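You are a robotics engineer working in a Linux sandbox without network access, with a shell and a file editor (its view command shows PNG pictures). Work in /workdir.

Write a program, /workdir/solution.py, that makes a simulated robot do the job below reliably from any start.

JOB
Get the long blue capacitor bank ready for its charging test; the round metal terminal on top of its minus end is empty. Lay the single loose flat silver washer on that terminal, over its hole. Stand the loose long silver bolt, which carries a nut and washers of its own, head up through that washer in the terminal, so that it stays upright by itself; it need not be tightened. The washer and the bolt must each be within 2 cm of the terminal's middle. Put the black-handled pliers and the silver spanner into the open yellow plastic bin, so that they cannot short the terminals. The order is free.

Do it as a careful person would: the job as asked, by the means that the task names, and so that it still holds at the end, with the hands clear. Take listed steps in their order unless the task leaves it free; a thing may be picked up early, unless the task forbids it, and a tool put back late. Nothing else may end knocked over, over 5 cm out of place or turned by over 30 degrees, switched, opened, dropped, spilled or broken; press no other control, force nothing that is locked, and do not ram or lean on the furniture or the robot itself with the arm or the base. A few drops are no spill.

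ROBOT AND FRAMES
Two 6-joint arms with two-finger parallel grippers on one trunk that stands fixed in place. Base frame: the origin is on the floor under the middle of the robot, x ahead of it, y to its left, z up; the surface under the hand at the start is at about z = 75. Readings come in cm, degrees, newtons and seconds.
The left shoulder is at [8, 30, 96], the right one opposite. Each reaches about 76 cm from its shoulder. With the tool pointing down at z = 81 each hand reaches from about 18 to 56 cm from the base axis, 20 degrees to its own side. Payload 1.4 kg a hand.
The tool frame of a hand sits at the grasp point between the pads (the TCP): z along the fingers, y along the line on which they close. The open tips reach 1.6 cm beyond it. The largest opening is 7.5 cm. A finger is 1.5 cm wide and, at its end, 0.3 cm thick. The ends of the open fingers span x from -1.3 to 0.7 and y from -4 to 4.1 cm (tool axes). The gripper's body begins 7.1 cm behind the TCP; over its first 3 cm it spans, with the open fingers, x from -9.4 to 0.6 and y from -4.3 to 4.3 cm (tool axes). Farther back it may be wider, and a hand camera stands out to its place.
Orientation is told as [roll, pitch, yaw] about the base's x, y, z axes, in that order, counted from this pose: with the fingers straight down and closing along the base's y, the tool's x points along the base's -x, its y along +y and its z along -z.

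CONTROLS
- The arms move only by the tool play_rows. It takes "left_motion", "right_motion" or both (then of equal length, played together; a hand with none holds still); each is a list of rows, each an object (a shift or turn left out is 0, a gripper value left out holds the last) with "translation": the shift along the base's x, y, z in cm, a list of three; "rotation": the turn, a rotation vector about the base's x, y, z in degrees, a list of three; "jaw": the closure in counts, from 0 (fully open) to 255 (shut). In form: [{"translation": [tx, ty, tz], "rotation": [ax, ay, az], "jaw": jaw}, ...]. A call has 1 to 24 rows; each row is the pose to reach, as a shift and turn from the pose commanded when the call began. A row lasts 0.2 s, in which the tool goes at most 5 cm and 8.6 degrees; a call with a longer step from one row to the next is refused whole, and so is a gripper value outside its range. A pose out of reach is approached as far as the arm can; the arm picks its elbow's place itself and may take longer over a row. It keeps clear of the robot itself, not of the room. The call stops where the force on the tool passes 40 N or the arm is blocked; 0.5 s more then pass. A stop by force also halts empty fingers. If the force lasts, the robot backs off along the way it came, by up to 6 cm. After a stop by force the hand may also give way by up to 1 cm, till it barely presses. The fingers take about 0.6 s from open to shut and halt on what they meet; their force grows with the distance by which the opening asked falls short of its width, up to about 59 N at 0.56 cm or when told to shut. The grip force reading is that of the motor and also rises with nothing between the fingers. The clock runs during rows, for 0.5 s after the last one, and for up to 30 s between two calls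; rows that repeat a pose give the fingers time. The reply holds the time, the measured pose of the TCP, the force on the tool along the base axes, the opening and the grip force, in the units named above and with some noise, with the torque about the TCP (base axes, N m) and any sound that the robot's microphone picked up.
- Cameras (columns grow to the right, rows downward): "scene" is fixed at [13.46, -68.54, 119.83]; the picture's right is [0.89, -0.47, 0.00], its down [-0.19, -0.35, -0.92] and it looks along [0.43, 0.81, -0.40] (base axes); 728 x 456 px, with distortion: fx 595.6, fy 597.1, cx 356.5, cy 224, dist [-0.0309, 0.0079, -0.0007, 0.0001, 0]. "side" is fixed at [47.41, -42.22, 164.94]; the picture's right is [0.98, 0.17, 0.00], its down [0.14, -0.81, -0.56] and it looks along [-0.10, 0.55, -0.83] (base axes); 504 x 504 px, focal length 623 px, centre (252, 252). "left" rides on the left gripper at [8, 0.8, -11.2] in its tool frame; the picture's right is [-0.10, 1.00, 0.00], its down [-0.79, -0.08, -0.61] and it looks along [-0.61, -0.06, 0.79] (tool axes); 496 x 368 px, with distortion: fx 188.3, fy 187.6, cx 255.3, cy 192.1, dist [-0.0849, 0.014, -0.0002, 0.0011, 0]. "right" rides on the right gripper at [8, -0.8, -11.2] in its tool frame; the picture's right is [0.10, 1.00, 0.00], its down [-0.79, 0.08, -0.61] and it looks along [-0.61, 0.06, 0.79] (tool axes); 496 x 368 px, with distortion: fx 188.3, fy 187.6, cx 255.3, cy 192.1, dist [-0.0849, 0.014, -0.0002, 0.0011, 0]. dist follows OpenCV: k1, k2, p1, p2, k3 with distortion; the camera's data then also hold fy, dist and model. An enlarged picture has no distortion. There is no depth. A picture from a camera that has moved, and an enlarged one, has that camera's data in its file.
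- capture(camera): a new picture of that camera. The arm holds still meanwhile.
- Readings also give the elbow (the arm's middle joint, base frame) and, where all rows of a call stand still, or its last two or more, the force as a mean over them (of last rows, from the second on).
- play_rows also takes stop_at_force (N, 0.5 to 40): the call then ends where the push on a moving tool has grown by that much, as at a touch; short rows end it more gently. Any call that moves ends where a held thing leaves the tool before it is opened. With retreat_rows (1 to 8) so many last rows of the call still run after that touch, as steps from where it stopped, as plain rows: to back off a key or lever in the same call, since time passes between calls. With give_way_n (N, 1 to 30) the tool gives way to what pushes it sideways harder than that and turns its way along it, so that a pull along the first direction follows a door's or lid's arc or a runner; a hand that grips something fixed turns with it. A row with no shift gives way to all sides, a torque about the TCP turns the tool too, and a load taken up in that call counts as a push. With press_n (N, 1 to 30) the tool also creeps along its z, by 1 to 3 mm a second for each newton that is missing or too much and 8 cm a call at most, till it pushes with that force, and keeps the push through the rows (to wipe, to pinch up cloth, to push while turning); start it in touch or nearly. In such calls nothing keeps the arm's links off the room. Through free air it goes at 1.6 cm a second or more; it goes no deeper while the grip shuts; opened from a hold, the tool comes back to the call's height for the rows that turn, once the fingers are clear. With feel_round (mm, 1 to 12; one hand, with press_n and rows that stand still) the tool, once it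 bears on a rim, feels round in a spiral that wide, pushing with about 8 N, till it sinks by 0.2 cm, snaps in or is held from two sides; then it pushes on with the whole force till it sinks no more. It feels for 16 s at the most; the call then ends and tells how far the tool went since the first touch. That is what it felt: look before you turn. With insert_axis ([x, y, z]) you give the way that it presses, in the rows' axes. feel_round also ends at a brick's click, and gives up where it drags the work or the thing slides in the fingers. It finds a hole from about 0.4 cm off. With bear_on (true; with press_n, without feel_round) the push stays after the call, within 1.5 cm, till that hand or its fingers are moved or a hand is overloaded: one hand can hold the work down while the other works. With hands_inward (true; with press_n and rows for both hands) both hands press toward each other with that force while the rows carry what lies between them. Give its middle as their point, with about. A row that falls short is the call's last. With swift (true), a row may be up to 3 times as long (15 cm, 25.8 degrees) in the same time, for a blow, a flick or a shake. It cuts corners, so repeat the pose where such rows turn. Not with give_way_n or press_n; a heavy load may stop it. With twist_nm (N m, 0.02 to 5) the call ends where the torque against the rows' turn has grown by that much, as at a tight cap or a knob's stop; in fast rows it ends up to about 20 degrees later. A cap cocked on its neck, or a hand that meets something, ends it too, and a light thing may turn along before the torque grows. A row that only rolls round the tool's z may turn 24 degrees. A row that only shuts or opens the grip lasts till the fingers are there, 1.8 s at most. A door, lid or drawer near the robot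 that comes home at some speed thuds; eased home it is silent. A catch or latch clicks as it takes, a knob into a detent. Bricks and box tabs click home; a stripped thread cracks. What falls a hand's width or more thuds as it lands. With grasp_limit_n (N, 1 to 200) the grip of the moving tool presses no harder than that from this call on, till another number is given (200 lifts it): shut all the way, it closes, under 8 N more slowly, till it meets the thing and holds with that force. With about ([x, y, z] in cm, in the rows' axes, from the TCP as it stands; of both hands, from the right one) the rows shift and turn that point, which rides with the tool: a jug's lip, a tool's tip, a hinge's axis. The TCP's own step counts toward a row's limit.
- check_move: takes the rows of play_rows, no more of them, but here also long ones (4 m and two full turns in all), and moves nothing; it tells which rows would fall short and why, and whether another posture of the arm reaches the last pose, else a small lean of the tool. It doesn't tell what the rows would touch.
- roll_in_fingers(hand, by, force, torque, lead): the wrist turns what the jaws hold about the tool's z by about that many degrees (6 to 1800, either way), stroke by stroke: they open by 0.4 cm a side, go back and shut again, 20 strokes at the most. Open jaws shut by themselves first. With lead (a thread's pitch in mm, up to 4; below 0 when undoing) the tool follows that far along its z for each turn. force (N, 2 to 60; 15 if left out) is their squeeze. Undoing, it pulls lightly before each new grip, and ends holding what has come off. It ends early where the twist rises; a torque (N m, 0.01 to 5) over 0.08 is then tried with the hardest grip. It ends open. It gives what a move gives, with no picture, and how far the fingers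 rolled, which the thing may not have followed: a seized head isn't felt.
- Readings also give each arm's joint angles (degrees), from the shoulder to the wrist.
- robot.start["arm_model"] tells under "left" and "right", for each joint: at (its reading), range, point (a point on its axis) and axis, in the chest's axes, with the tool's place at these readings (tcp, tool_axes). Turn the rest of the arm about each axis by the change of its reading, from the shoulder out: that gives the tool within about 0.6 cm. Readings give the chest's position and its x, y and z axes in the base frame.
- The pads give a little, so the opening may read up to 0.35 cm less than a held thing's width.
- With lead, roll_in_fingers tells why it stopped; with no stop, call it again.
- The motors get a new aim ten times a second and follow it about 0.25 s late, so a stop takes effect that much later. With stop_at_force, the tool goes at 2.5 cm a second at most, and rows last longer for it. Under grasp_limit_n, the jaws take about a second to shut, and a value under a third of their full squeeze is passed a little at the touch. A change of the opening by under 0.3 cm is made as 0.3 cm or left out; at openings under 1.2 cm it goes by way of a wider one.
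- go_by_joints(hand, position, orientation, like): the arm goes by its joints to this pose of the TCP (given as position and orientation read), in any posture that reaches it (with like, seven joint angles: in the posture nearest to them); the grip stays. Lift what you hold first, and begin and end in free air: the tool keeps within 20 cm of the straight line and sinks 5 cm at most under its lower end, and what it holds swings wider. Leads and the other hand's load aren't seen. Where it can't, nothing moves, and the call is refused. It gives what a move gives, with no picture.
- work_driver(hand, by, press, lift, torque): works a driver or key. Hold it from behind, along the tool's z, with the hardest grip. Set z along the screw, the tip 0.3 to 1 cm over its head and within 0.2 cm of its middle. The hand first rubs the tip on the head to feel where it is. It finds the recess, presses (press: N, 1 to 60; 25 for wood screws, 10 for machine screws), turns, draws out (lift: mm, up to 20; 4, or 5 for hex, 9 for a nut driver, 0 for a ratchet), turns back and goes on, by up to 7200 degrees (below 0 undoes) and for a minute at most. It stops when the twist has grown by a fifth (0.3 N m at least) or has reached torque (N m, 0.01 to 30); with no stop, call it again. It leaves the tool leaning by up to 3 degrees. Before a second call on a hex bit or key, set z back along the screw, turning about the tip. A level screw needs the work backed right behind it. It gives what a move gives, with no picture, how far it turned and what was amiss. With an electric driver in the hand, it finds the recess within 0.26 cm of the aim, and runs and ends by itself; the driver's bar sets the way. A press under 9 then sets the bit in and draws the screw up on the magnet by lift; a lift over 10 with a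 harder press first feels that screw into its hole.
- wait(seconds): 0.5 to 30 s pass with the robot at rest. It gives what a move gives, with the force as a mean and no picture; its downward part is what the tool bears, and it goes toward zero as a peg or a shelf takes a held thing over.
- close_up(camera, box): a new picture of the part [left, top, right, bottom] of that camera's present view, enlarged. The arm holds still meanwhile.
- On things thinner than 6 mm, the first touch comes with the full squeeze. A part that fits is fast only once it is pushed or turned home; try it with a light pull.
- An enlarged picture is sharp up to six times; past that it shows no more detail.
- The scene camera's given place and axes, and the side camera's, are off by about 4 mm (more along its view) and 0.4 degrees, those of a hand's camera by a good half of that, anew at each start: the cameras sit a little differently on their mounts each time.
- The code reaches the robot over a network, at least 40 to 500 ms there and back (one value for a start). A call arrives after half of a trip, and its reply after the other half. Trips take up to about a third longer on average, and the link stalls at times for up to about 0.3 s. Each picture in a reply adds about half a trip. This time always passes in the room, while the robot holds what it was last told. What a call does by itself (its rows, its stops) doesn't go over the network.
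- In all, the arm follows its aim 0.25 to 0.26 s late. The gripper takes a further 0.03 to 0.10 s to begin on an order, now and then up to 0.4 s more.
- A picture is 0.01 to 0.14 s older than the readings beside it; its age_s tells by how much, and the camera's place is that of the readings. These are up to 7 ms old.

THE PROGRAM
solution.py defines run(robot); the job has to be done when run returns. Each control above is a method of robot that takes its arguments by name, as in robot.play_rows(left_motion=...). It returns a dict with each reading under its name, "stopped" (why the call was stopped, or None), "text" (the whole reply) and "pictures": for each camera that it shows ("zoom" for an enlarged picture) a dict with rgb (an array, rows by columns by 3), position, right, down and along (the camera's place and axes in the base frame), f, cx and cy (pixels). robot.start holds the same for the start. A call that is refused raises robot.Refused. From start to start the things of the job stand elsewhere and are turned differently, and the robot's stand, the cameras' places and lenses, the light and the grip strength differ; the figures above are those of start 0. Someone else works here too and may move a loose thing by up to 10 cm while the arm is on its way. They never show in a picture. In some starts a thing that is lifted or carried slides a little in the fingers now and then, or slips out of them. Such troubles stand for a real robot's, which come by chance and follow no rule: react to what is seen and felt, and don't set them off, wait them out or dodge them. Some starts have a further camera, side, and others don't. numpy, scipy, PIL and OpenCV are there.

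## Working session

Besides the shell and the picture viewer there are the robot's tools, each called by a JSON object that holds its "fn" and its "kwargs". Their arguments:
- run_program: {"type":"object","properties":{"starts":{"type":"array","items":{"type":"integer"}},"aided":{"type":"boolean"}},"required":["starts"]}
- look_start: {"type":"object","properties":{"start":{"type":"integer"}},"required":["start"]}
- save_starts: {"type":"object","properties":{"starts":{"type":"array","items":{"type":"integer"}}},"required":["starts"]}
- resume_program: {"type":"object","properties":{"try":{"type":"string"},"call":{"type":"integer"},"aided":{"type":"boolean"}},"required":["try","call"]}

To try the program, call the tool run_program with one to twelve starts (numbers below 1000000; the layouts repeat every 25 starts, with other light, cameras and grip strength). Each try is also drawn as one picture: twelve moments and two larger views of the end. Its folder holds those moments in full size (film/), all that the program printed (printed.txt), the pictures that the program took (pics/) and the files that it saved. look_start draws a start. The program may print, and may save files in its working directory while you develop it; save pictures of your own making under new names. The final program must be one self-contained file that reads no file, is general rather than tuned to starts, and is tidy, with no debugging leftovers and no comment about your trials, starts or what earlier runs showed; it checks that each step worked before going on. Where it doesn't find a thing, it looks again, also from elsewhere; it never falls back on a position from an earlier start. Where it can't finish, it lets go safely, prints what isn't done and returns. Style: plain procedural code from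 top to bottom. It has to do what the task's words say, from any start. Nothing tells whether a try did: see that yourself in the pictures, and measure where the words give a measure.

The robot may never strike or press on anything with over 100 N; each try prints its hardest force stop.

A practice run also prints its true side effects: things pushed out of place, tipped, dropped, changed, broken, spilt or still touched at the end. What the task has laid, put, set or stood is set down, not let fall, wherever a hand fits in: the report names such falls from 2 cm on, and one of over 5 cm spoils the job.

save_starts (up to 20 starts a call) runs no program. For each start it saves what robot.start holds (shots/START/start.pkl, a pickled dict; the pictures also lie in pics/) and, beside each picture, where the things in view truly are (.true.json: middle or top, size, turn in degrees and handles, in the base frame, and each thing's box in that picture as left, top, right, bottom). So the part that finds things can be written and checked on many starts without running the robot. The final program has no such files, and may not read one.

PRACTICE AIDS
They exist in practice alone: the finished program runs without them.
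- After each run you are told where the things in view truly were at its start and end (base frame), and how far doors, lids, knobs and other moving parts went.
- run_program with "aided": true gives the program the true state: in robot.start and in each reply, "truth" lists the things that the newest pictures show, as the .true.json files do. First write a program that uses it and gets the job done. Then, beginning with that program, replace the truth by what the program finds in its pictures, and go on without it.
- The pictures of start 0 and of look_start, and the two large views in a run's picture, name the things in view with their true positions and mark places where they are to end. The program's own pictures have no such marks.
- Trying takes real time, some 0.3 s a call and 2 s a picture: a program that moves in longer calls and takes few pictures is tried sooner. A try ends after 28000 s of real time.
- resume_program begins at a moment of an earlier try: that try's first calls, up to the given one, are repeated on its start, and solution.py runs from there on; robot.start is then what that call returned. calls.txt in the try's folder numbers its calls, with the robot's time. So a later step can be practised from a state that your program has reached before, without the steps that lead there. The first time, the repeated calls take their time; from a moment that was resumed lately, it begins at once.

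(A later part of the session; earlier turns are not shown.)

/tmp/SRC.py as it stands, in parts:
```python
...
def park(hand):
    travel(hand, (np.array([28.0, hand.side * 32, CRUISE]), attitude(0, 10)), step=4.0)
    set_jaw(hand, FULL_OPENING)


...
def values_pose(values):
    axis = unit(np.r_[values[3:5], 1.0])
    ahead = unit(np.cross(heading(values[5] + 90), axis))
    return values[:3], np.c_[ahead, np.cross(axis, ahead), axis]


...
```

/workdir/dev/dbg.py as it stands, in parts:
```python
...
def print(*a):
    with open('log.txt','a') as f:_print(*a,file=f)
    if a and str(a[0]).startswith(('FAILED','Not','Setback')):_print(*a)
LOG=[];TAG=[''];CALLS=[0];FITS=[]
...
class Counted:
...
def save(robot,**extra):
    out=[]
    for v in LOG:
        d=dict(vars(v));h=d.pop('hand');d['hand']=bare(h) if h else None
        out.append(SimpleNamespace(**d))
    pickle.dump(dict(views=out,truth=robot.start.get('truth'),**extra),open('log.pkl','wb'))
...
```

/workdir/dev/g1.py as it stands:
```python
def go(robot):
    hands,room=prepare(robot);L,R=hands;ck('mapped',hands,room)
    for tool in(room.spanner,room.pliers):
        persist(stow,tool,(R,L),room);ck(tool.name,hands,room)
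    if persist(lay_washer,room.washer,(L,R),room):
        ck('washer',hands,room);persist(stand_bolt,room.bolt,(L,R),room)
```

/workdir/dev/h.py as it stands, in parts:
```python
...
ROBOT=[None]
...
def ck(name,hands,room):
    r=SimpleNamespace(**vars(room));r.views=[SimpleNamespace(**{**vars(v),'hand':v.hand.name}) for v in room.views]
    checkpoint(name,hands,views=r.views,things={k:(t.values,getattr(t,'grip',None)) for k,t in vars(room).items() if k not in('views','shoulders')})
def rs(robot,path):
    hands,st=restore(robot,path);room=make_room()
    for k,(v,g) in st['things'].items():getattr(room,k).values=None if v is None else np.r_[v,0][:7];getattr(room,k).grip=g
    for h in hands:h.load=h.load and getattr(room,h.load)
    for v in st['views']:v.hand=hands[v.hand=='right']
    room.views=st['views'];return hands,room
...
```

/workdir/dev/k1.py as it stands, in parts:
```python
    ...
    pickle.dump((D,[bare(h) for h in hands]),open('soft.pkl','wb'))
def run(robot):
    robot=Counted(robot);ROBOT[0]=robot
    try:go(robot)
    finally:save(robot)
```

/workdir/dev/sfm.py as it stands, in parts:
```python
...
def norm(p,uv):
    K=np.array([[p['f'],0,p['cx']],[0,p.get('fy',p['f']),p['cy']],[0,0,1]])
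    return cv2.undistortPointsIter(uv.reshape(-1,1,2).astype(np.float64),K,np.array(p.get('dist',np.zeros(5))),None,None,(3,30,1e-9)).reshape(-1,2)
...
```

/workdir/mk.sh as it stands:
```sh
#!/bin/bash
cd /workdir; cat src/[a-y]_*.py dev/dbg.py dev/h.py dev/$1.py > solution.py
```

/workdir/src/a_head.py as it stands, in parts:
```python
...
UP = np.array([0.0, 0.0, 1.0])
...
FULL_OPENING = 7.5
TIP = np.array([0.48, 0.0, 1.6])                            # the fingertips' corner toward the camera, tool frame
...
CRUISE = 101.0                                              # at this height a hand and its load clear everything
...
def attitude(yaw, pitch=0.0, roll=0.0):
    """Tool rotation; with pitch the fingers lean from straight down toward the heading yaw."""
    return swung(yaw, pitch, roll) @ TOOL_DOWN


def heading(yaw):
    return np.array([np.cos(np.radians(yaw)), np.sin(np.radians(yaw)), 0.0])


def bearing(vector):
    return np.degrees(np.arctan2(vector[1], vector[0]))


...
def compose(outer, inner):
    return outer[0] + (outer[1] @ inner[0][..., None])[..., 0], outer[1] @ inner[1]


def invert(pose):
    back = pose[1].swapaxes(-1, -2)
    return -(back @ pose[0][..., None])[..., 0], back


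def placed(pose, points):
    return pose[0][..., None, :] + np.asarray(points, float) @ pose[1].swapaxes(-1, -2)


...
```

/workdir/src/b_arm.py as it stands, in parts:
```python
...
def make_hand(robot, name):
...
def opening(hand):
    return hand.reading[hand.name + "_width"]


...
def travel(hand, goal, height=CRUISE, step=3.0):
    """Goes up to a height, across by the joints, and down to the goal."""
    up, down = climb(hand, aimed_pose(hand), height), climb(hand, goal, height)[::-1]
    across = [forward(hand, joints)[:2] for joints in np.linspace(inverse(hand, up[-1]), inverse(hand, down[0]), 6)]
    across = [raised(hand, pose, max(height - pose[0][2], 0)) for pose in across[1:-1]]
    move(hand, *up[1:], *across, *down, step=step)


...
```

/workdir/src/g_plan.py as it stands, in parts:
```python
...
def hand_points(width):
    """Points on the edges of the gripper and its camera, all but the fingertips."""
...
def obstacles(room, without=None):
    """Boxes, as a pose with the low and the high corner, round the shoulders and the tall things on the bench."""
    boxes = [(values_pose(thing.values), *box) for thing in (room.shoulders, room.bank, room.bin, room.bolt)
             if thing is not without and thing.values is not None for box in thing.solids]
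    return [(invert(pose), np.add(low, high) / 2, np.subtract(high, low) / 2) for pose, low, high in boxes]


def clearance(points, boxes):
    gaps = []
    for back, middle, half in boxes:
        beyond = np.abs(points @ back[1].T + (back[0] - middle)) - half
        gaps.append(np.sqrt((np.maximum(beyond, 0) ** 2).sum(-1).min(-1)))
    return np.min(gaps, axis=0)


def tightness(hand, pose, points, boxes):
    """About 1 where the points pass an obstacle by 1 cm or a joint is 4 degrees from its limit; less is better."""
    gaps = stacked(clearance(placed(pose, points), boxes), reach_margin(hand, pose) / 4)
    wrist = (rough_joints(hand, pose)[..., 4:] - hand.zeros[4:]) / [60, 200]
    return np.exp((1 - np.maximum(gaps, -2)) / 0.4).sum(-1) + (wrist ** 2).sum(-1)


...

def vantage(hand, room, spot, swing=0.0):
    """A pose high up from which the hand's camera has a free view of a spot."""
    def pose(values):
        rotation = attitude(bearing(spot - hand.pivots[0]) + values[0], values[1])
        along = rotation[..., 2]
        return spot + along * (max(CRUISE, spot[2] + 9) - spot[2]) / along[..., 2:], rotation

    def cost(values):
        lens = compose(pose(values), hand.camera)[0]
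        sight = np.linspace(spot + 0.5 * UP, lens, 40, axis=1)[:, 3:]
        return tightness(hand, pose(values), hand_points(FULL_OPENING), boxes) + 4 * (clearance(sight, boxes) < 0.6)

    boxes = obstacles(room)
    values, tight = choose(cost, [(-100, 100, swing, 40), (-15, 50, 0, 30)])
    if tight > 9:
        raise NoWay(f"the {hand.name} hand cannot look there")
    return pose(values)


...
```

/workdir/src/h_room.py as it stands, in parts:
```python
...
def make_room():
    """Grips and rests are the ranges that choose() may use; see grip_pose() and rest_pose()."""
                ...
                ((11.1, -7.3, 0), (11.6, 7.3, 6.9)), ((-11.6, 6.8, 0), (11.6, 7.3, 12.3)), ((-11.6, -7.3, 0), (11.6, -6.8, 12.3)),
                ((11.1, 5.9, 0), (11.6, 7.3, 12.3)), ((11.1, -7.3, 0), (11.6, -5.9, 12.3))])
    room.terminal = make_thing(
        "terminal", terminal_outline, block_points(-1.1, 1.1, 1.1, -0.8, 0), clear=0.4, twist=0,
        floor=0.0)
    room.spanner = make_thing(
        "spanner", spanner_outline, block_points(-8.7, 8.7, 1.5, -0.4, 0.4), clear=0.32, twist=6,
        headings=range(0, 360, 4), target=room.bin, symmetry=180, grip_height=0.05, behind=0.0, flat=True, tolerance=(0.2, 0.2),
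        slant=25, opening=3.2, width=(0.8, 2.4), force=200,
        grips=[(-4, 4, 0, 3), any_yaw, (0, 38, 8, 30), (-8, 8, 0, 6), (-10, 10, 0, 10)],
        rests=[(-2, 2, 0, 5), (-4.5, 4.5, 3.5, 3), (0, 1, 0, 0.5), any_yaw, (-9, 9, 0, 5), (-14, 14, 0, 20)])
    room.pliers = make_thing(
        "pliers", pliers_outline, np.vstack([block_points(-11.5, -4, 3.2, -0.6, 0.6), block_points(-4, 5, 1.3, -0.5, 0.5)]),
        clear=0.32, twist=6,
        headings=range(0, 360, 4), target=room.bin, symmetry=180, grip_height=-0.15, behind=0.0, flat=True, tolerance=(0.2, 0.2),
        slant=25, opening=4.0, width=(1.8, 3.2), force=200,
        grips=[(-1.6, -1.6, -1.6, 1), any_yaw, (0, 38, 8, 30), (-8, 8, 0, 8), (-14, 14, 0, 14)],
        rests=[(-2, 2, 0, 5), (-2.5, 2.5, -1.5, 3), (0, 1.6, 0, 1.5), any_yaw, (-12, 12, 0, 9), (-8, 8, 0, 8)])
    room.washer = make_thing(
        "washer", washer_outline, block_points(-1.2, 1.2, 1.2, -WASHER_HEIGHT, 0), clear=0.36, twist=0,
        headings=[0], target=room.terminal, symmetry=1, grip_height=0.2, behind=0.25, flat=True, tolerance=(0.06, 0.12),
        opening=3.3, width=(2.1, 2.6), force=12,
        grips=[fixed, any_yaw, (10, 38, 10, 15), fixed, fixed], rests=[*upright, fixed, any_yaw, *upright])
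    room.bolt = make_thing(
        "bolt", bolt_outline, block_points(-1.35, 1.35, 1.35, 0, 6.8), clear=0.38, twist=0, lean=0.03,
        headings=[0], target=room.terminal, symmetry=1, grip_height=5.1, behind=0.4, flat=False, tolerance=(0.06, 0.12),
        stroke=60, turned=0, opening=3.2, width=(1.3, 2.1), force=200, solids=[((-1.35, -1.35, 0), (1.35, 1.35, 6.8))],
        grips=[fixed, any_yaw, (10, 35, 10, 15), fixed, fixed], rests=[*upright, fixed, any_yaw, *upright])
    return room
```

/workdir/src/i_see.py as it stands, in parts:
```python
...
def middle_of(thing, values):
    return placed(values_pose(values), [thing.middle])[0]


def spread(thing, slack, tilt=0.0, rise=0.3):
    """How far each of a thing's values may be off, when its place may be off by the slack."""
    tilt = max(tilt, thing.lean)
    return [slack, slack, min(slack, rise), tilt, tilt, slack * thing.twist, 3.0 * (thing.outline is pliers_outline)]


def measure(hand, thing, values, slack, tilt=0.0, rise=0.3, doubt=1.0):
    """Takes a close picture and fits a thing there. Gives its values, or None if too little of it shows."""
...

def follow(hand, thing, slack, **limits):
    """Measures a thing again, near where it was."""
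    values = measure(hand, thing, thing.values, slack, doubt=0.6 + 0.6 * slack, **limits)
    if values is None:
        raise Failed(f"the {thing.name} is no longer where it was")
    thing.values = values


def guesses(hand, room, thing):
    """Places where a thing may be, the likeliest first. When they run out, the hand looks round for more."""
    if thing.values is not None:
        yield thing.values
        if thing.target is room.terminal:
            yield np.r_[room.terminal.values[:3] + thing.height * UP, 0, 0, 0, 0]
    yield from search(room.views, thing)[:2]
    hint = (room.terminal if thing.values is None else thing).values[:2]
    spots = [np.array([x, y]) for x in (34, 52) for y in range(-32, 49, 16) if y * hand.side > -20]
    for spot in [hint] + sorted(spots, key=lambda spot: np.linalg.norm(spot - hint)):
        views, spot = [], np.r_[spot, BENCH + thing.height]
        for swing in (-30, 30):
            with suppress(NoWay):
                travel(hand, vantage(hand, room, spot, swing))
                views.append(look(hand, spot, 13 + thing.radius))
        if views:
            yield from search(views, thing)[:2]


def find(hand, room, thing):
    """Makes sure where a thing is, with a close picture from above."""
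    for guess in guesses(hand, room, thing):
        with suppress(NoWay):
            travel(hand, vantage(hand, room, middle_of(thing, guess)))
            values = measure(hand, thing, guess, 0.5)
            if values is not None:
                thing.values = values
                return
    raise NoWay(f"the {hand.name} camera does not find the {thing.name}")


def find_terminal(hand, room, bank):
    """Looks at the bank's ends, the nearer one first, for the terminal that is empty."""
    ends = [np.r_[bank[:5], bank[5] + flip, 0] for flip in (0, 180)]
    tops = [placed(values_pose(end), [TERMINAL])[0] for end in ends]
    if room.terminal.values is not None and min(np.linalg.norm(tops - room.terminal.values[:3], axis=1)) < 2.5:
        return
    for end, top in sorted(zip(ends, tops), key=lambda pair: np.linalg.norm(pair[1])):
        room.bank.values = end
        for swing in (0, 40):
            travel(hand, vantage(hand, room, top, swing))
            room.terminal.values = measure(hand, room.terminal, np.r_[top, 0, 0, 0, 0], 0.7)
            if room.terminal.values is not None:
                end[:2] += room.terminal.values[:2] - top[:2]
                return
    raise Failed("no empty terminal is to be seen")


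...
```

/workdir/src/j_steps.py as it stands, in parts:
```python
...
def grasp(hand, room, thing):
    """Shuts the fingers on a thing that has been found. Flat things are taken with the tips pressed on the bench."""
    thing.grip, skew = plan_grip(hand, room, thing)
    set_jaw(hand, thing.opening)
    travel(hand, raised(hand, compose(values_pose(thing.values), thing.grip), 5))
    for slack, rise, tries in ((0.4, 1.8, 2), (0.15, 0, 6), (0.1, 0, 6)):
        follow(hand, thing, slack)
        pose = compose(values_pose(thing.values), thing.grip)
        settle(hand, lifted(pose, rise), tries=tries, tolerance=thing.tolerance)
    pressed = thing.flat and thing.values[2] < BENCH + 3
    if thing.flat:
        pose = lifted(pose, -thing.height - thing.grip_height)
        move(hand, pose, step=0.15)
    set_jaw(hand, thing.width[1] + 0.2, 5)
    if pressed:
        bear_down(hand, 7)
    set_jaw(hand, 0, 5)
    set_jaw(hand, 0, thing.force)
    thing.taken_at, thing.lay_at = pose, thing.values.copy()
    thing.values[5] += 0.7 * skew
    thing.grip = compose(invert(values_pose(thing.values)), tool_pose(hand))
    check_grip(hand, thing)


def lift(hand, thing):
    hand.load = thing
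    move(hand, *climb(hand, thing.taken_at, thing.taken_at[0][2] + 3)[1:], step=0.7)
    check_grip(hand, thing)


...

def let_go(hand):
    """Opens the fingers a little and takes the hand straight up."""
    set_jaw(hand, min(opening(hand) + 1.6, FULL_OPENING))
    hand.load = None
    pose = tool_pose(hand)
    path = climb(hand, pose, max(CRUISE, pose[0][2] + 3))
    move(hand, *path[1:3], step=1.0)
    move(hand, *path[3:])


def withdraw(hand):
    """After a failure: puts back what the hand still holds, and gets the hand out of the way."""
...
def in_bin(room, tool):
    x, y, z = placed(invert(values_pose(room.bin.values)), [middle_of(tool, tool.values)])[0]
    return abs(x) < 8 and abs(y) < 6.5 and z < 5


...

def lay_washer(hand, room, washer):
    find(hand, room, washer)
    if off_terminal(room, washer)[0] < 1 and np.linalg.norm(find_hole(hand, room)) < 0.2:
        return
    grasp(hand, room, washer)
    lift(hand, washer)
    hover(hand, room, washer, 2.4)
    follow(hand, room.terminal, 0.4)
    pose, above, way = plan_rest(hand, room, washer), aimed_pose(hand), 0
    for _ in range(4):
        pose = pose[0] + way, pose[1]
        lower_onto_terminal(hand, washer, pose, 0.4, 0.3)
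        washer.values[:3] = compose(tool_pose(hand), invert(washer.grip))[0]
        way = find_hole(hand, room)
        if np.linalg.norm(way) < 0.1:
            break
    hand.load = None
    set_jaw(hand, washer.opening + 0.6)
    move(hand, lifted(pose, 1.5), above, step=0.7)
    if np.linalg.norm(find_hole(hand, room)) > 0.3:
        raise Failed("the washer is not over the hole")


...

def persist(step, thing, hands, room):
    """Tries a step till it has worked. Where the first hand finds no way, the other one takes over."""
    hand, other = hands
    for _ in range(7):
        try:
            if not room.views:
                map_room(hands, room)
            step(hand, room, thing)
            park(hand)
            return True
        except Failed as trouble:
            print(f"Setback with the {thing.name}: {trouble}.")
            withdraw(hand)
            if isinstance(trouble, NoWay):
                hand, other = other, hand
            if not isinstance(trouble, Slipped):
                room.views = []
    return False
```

```bash
cd /workdir; python3 - <<'E'
def sub(f,a,b,n=1):
    s=open(f).read();assert s.count(a)>=1,(f,a);open(f,'w').write(s.replace(a,b) if n==0 else s.replace(a,b,n))
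sub('src/h_room.py','width=(0.8, 2.4)','width=(0.8, 1.8)')
sub('src/j_steps.py','-thing.height - thing.grip_height)','-thing.height - thing.grip_height - 0.1)')
sub('src/j_steps.py','''    let_go(hand)
    find(hand, room, tool)
    if not in_bin(room, tool):
''','''    let_go(hand)
    travel(hand, vantage(hand, room, outline_ends(tool, tool.values)))
    follow(hand, tool, 0.5, doubt=0.6)
    if not in_bin(room, tool):
''')
sub('src/j_steps.py','''    grasp(hand, room, washer)
    lift(hand, washer)
''','''    for _ in range(3):
        grasp(hand, room, washer)
        if opening(hand) > 2.265:                           # less means that only its rim's edge is held
            break
    lift(hand, washer)
''')
sub('src/i_see.py','''def follow(hand, thing, slack, **limits):
    """Measures a thing again, near where it was."""
    values = measure(hand, thing, thing.values, slack, doubt=0.6 + 0.6 * slack, **limits)
''','''def follow(hand, thing, slack, doubt=None):
    """Measures a thing again, near where it was."""
    values = measure(hand, thing, thing.values, slack, doubt=doubt or 0.6 + 0.6 * slack)
''')
sub('src/i_see.py','''def spread(''','''def outline_ends(thing, values):
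    """A thing's middle, and the points that lie farthest from it along its heading."""
    reach = (thing.hull[:, 0].max() - thing.middle[0]) * np.array([[0, 0, 0], [-1, 0, 0], [1, 0, 0]])
    return placed(values_pose(values), thing.middle + reach)


def spread(''')
sub('src/i_see.py','vantage(hand, room, middle_of(thing, guess))','vantage(hand, room, outline_ends(thing, guess))')
sub('src/i_see.py','vantage(hand, room, spot, swing)','vantage(hand, room, spot[None], swing)')
sub('src/i_see.py','vantage(hand, room, top, swing)','vantage(hand, room, top[None], swing)')
sub('src/i_see.py','measure(hand, thing, guess, 0.5)','measure(hand, thing, guess, 0.5, doubt=1.1)')
sub('src/g_plan.py','''def vantage(hand, room, spot, swing=0.0):
    """A pose high up from which the hand's camera has a free view of a spot."""
    def pose(values):
        rotation = attitude(bearing(spot - hand.pivots[0]) + values[0], values[1])
        along = rotation[..., 2]
        return spot + along * (max(CRUISE, spot[2] + 9) - spot[2]) / along[..., 2:], rotation

    def cost(values):
        lens = compose(pose(values), hand.camera)[0]
        sight = np.linspace(spot + 0.5 * UP, lens, 40, axis=1)[:, 3:]
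        return tightness(hand, pose(values), hand_points(FULL_OPENING), boxes) + 4 * (clearance(sight, boxes) < 0.6)

    boxes = obstacles(room)
''','''def vantage(hand, room, spots, swing=0.0):
    """A pose high up from which the hand's camera has a free view of some spots. It points at the first."""
    def pose(values):
        rotation = attitude(bearing(spot - hand.pivots[0]) + values[0], values[1])
        along = rotation[..., 2]
        return spot + along * (max(CRUISE, spot[2] + 9) - spot[2]) / along[..., 2:], rotation

    def cost(values):
        lens = compose(pose(values), hand.camera)[0]
        hidden = [clearance(np.linspace(point + 0.5 * UP, lens, 40, axis=1)[:, 3:], boxes) < 0.6 for point in spots]
        return tightness(hand, pose(values), hand_points(FULL_OPENING), boxes) + 4 * np.mean(hidden, axis=0)

    spot, boxes = spots[0], obstacles(room)
''')
s=open('src/j_steps.py').read();i=s.index('def persist(')
open('src/j_steps.py','w').write(s[:i]+'''def persist(step, thing, hands, room):
    """Tries a step till it has worked, with the hand nearer to the target. If that finds no way, the other takes over."""
    handovers = 0
    for _ in range(8):
        try:
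            if not room.views:
                map_room(hands, room)
            nearer_first = sorted(hands, key=lambda hand: np.linalg.norm(hand.pivots[0] - thing.target.values[:3]))
            hand = nearer_first[handovers % 2]
            step(hand, room, thing)
            park(hand)
            return True
        except Failed as trouble:
            print(f"Setback with the {thing.name}: {trouble}.")
            for hand in hands:
                withdraw(hand)
            handovers += isinstance(trouble, NoWay)
            if handovers == 4:
                break
            if not isinstance(trouble, Slipped):
                room.views = []
    return False


''')
open('src/z_run.py','w').write('''def run(robot):
    hands, room = [make_hand(robot, name) for name in ("left", "right")], make_room()
    undone = []
    for tool in (room.spanner, room.pliers):
        if not persist(stow, tool, hands, room):
            undone.append(f"the {tool.name} into the bin")
    if not persist(lay_washer, room.washer, hands, room):
        undone += ["the washer onto the terminal", "the bolt into the terminal"]
    elif not persist(stand_bolt, room.bolt, hands, room):
        undone.append("the bolt into the terminal")
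    print(f"Not done: {', '.join(undone)}." if undone else "The job is done.")
''')
open('dev/g1.py','w').write('''_persist=persist
def persist(step,thing,hands,room):
    out=_persist(step,thing,hands,room);ck(thing.name,hands,room);return out
_map=map_room
def map_room(hands,room):
    _map(hands,room);print('bank',room.bank.values,'bin',room.bin.values)
    if not os.path.exists('mapped.pkl'):ck('mapped',hands,room)
'''+open('src/z_run.py').read().replace('def run','def go')+'''def run(robot):
    robot=Counted(robot);ROBOT[0]=robot
    try:go(robot)
    finally:save(robot)
''')
sub('dev/dbg.py',"('FAILED','Not','Setback')","('FAILED','Not','Setback','The job')")
E
cat > dev/k2.py <<'E'
def go(robot):
    hands,room=rs(robot,'/workdir/runs/031_start7/pliers.pkl');L,R=hands;W=room.washer
    find(L,room,W)
    for k in range(5):
        try:grasp(L,room,W)
        except Failed as e:print('FAILED',e);continue
        print('GRIP',opening(L),invert(W.grip)[0]-TIP)
    lift(L,W);withdraw(L)
def run(robot):
    robot=Counted(robot);ROBOT[0]=robot
    try:go(robot)
    finally:save(robot)
E
./mk.sh k2
```

```text
(no output)
```

{"fn": "resume_program", "kwargs": {"try": "031_start7", "call": 280, "aided": true}}

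```text
start 7: the program ran to its end; ended at 642 s after 171 calls; force stops 0; side effects: none; picture: runs/033_start7/film.png
truly, at the start (base frame, cm): washer middle [53.0, 0.0, 75.1], turned -90.0 degrees; supercapacitor bank middle [43.5, 24.9, 82.1], turned -82.0 degrees; minus terminal bolt middle [34.0, 15.0, 78.4], turned -90.0 degrees; pliers middle [38.8, 0.1, 75.6], turned 81.0 degrees; parts bin middle [56.2, -19.5, 81.2], turned -90.0 degrees; spanner middle [37.9, -20.6, 75.4], turned -88.0 degrees; plus terminal washer middle [41.3, 40.6, 89.4], slid to -0.0 (shut 0.0, open 2.7); plus terminal nut middle [41.3, 40.6, 90.0], turned to 90.0 degrees (shut 0.0, open 7862.0); plus terminal bolt middle [41.3, 40.6, 91.1], turned -82.0 degrees; minus terminal nut middle [34.0, 15.0, 76.5], turned to 90.0 degrees (shut 0.0, open 12470.0); marker pen middle [47.0, -44.0, 75.9], turned 7.0 degrees; minus terminal washer middle [34.0, 15.0, 75.8], slid to -0.02 (shut 0.0, open 4.3); glass fuse middle [57.0, -33.5, 75.3], turned -65.0 degrees; adapter plus wire middle [51.4, 34.0, 75.4]; pen middle [45.0, -51.0, 75.5], turned -6.0 degrees; ceramic fuse middle [61.0, -34.7, 75.3], turned -105.0 degrees
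truly, at the end (base frame, cm): washer middle [53.1, 0.4, 75.1], turned -83.0 degrees; supercapacitor bank middle [43.5, 24.9, 82.1], turned -82.0 degrees; minus terminal bolt middle [34.0, 15.0, 78.4], turned -90.0 degrees; pliers middle [55.9, -19.5, 76.4], turned 1.0 degrees; parts bin middle [56.2, -19.5, 81.2], turned -90.0 degrees; spanner middle [56.5, -20.8, 75.8], turned -179.0 degrees; plus terminal bolt middle [41.3, 40.6, 91.1], turned -82.0 degrees; plus terminal nut middle [41.3, 40.6, 90.0], turned to 90.0 degrees (shut 0.0, open 7862.0); plus terminal washer middle [41.3, 40.6, 89.4], slid to -0.0 (shut 0.0, open 2.7); minus terminal nut middle [34.0, 15.0, 76.5], turned to 90.0 degrees (shut 0.0, open 12470.0); minus terminal washer middle [34.0, 15.0, 75.8], slid to -0.02 (shut 0.0, open 4.3); marker pen middle [47.0, -44.0, 75.9], turned 7.0 degrees; adapter plus wire middle [51.4, 34.0, 75.4]; fan rotor middle [34.6, 62.8, 85.8], turned to -0.0 degrees (shut 0.0, open 360.0); adapter plus wire middle [50.5, 42.3, 75.5]; pen middle [45.0, -51.0, 75.5], turned -6.0 degrees
truly, parts that move: plus terminal washer slides from 0 (shut) to 27 (open) mm: -0 at the start, -0 to -0 on the way, -0 at the end; plus terminal nut turns from 0 (shut) to 7862 (open) degrees: 90 at the start, 90 to 90 on the way, 90 at the end; minus terminal nut turns from 0 (shut) to 12470 (open) degrees: 90 at the start, 90 to 90 on the way, 90 at the end; minus terminal washer slides from 0 (shut) to 43 (open) mm: -0.2 at the start, -0.2 to -0.2 on the way, -0.2 at the end; black alligator clip lever turns from 0 (shut) to 38 (open) degrees: -0 at the start, -0 to -0 on the way, -0 at the end; fan rotor turns from 0 (shut) to 360 (open) degrees: -0 at the start, -0 to -0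 on the way, -0 at the end; pliers handle turns from 0 (shut) to 34 (open) degrees: 5 at the start, -0 to 5 on the way, -0 at the end; multimeter range dial turns from 0 (shut) to 180 (open) degrees: 54 at the start, 54 to 54 on the way, 54 at the end
```

```bash
cd /workdir; grep -v plan runs/033_start7/log.txt | cut -c1-190
```

```text
  284 washer MISS 0.06 [ 32.46 -19.07  75.15   0.     0.     0.     0.  ] d [-1.21 -0.24 -0.1   0.  ] w 7.5 tip [ 28.97 -10.18  99.58] [53.0, 0.0, 75.1] -90.0 0
  287 washer ok   0.48 [53.09 -0.02 74.76  0.    0.    0.    0.  ] d [ 0.42 -0.02 -0.49  0.  ] w 7.5 tip [44.65  5.16 99.4 ] [53.0, 0.0, 75.1] -90.0 0
  291 washer ok   0.43 [53.07  0.16 75.09  0.    0.    0.    0.  ] d [-0.02  0.18  0.33  0.  ] w 3.29 tip [53.13 -0.04 80.75] [53.0, 0.0, 75.1] -90.0 0
     settle 3 [-0.14  0.13 -0.4 ]
  297 washer ok   0.56 [53.11  0.16 75.05  0.    0.    0.    0.  ] d [ 0.04  0.   -0.03  0.  ] w 3.29 tip [52.94  0.03 77.45] [53.0, 0.0, 75.1] -90.0 0
     settle 5 [ 0.05 -0.    0.  ]
  305 washer ok   0.63 [53.06  0.15 75.08  0.    0.    0.    0.  ] d [-0.05 -0.01  0.03  0.  ] w 3.29 tip [52.84  0.12 75.32] [53.0, 0.0, 75.1] -90.0 0
     settle 1 [0.   0.06 0.01]
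  314 washer ok   0.64 [53.02  0.07 74.94  0.   -0.   -0.    0.  ] d [-0.04 -0.08 -0.15  0.  ] w 2.26 tip [52.68  0.13 74.71] [53.0, -0.1, 75.1] -88.0 0
GRIP 2.26 [-0.39  0.01 -0.1 ]
  319 washer ok   0.50 [53.02  0.19 75.24  0.   -0.   -0.    0.  ] d [0.   0.11 0.3  0.  ] w 3.27 tip [52.58  0.31 79.82] [53.0, 0.1, 75.1] -92.0 0
     settle 3 [ 0.15 -0.1   0.02]
  324 washer ok   0.60 [53.09  0.24 75.13  0.   -0.   -0.    0.  ] d [ 0.07  0.06 -0.11  0.  ] w 3.27 tip [52.62  0.34 77.22] [53.0, 0.1, 75.1] -92.0 0
     settle 4 [ 0.01 -0.03 -0.08]
  330 washer ok   0.63 [53.07  0.26 75.12  0.   -0.   -0.    0.  ] d [-0.02  0.02 -0.01  0.  ] w 3.27 tip [52.83  0.33 75.38] [53.0, 0.1, 75.1] -92.0 0
     settle 2 [-0.02 -0.01 -0.04]
  340 washer ok   0.61 [53.01  0.11 74.91  0.01 -0.   -0.    0.  ] d [-0.06 -0.14 -0.21  0.  ] w 2.26 tip [52.74  0.17 74.69] [53.1, 0.0, 75.1] -85.0 0
GRIP 2.26 [-0.33 -0.   -0.11]
  345 washer ok   0.44 [53.    0.22 75.16  0.01 -0.   -0.    0.  ] d [-0.01  0.11  0.25  0.  ] w 3.27 tip [52.91  0.15 80.92] [53.1, 0.1, 75.1] -89.0 0
     settle 3 [-0.08  0.06 -0.13]
  351 washer ok   0.60 [53.12  0.28 75.15  0.01 -0.   -0.    0.  ] d [ 0.11  0.06 -0.01  0.  ] w 3.27 tip [52.85  0.25 77.25] [53.1, 0.1, 75.1] -89.0 0
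     settle 7 [-0.1   0.01 -0.14]
  361 washer ok   0.63 [53.08  0.31 75.16  0.01 -0.   -0.    0.  ] d [-0.03  0.03  0.02  0.  ] w 3.27 tip [52.93  0.3  75.44] [53.1, 0.1, 75.1] -89.0 0
     settle 3 [ 0.02 -0.06  0.08]
  372 washer ok   0.62 [53.    0.31 74.92  0.01 -0.   -0.    0.  ] d [-0.09 -0.   -0.25  0.  ] w 2.26 tip [52.52  0.34 74.7 ] [53.0, 0.1, 75.1] -86.0 0
GRIP 2.26 [-0.53  0.06 -0.05]
  377 washer ok   0.46 [53.    0.42 75.18  0.01 -0.   -0.    0.  ] d [0.01 0.12 0.26 0.  ] w 3.27 tip [52.85  0.3  80.63] [53.0, 0.2, 75.1] -88.0 0
     settle 3 [ 0.06 -0.02 -0.1 ]
  383 washer ok   0.59 [53.01  0.42 75.16  0.01 -0.   -0.    0.  ] d [ 0.01 -0.01 -0.02  0.  ] w 3.27 tip [52.74  0.4  77.39] [53.0, 0.2, 75.1] -88.0 0
     settle 4 [-0.03 -0.02  0.05]
  390 washer ok   0.65 [53.03  0.43 75.15  0.01 -0.   -0.    0.  ] d [ 0.02  0.01 -0.    0.  ] w 3.27 tip [52.63  0.57 75.16] [53.0, 0.2, 75.1] -88.0 0
     settle 5 [ 0.03  0.02 -0.  ]
  403 washer ok   0.63 [53.01  0.36 74.92  0.01 -0.   -0.    0.  ] d [-0.02 -0.07 -0.24  0.  ] w 2.26 tip [52.61  0.43 74.72] [53.0, 0.2, 75.1] -88.0 0
GRIP 2.26 [-0.45  0.01 -0.06]
  408 washer ok   0.49 [53.03  0.53 75.23  0.01 -0.   -0.    0.  ] d [0.01 0.17 0.32 0.  ] w 3.27 tip [52.56  0.59 79.85] [53.0, 0.3, 75.1] -89.0 0
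     settle 3 [-0.14  0.   -0.42]
  414 washer ok   0.58 [53.05  0.52 75.1   0.01 -0.   -0.    0.  ] d [ 0.03 -0.01 -0.13  0.  ] w 3.27 tip [52.89  0.55 77.61] [53.0, 0.3, 75.1] -89.0 0
     settle 7 [ 0.15 -0.05  0.25]
  423 washer ok   0.64 [53.03  0.51 75.15  0.01 -0.   -0.    0.  ] d [-0.02 -0.    0.05  0.  ] w 3.27 tip [52.66  0.62 75.05] [53.0, 0.3, 75.1] -89.0 0
     settle 6 [ 0.01  0.04 -0.01]
  437 washer ok   0.65 [53.03  0.42 74.93  0.01 -0.   -0.    0.  ] d [ 0.   -0.1  -0.22  0.  ] w 2.26 tip [52.66  0.49 74.71] [53.1, 0.3, 75.1] -83.0 0
GRIP 2.26 [-0.43  0.   -0.08]
  441 washer ok   0.53 [52.99  0.64 77.29 -0.    0.    0.1   0.  ] d [ 0.03 -0.   -0.04  0.  ] w 2.26 tip [52.59  0.72 77.11] [52.9, 0.5, 77.3] -83.0 0
     settle 5 [ 0.01 -0.06 -0.08]
```

```bash
cd /workdir; python3 - <<'E'
def sub(f,a,b,n=1):
    s=open(f).read();assert s.count(a)>=1,(f,a);open(f,'w').write(s.replace(a,b) if n==0 else s.replace(a,b,n))
sub('src/h_room.py','behind=0.25','behind=0.14')
sub('src/j_steps.py','''        if opening(hand) > 2.265:                           # less means that only its rim's edge is held
            break
''','''        if well_between_pads(washer):
            break
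''')
sub('src/j_steps.py','''def lay_washer(''','''def well_between_pads(washer):
    x, _, z = invert(washer.grip)[0] - TIP
    return -0.7 < x < 0.2 and z < -0.02


def lay_washer(''')
open('dev/g1.py','a').write('''_well=well_between_pads
def well_between_pads(w):print('GRIP',invert(w.grip)[0]-TIP);return _well(w)
''')
E
./mk.sh g1; python3 -c "import solution"
```

```text
(no output)
```

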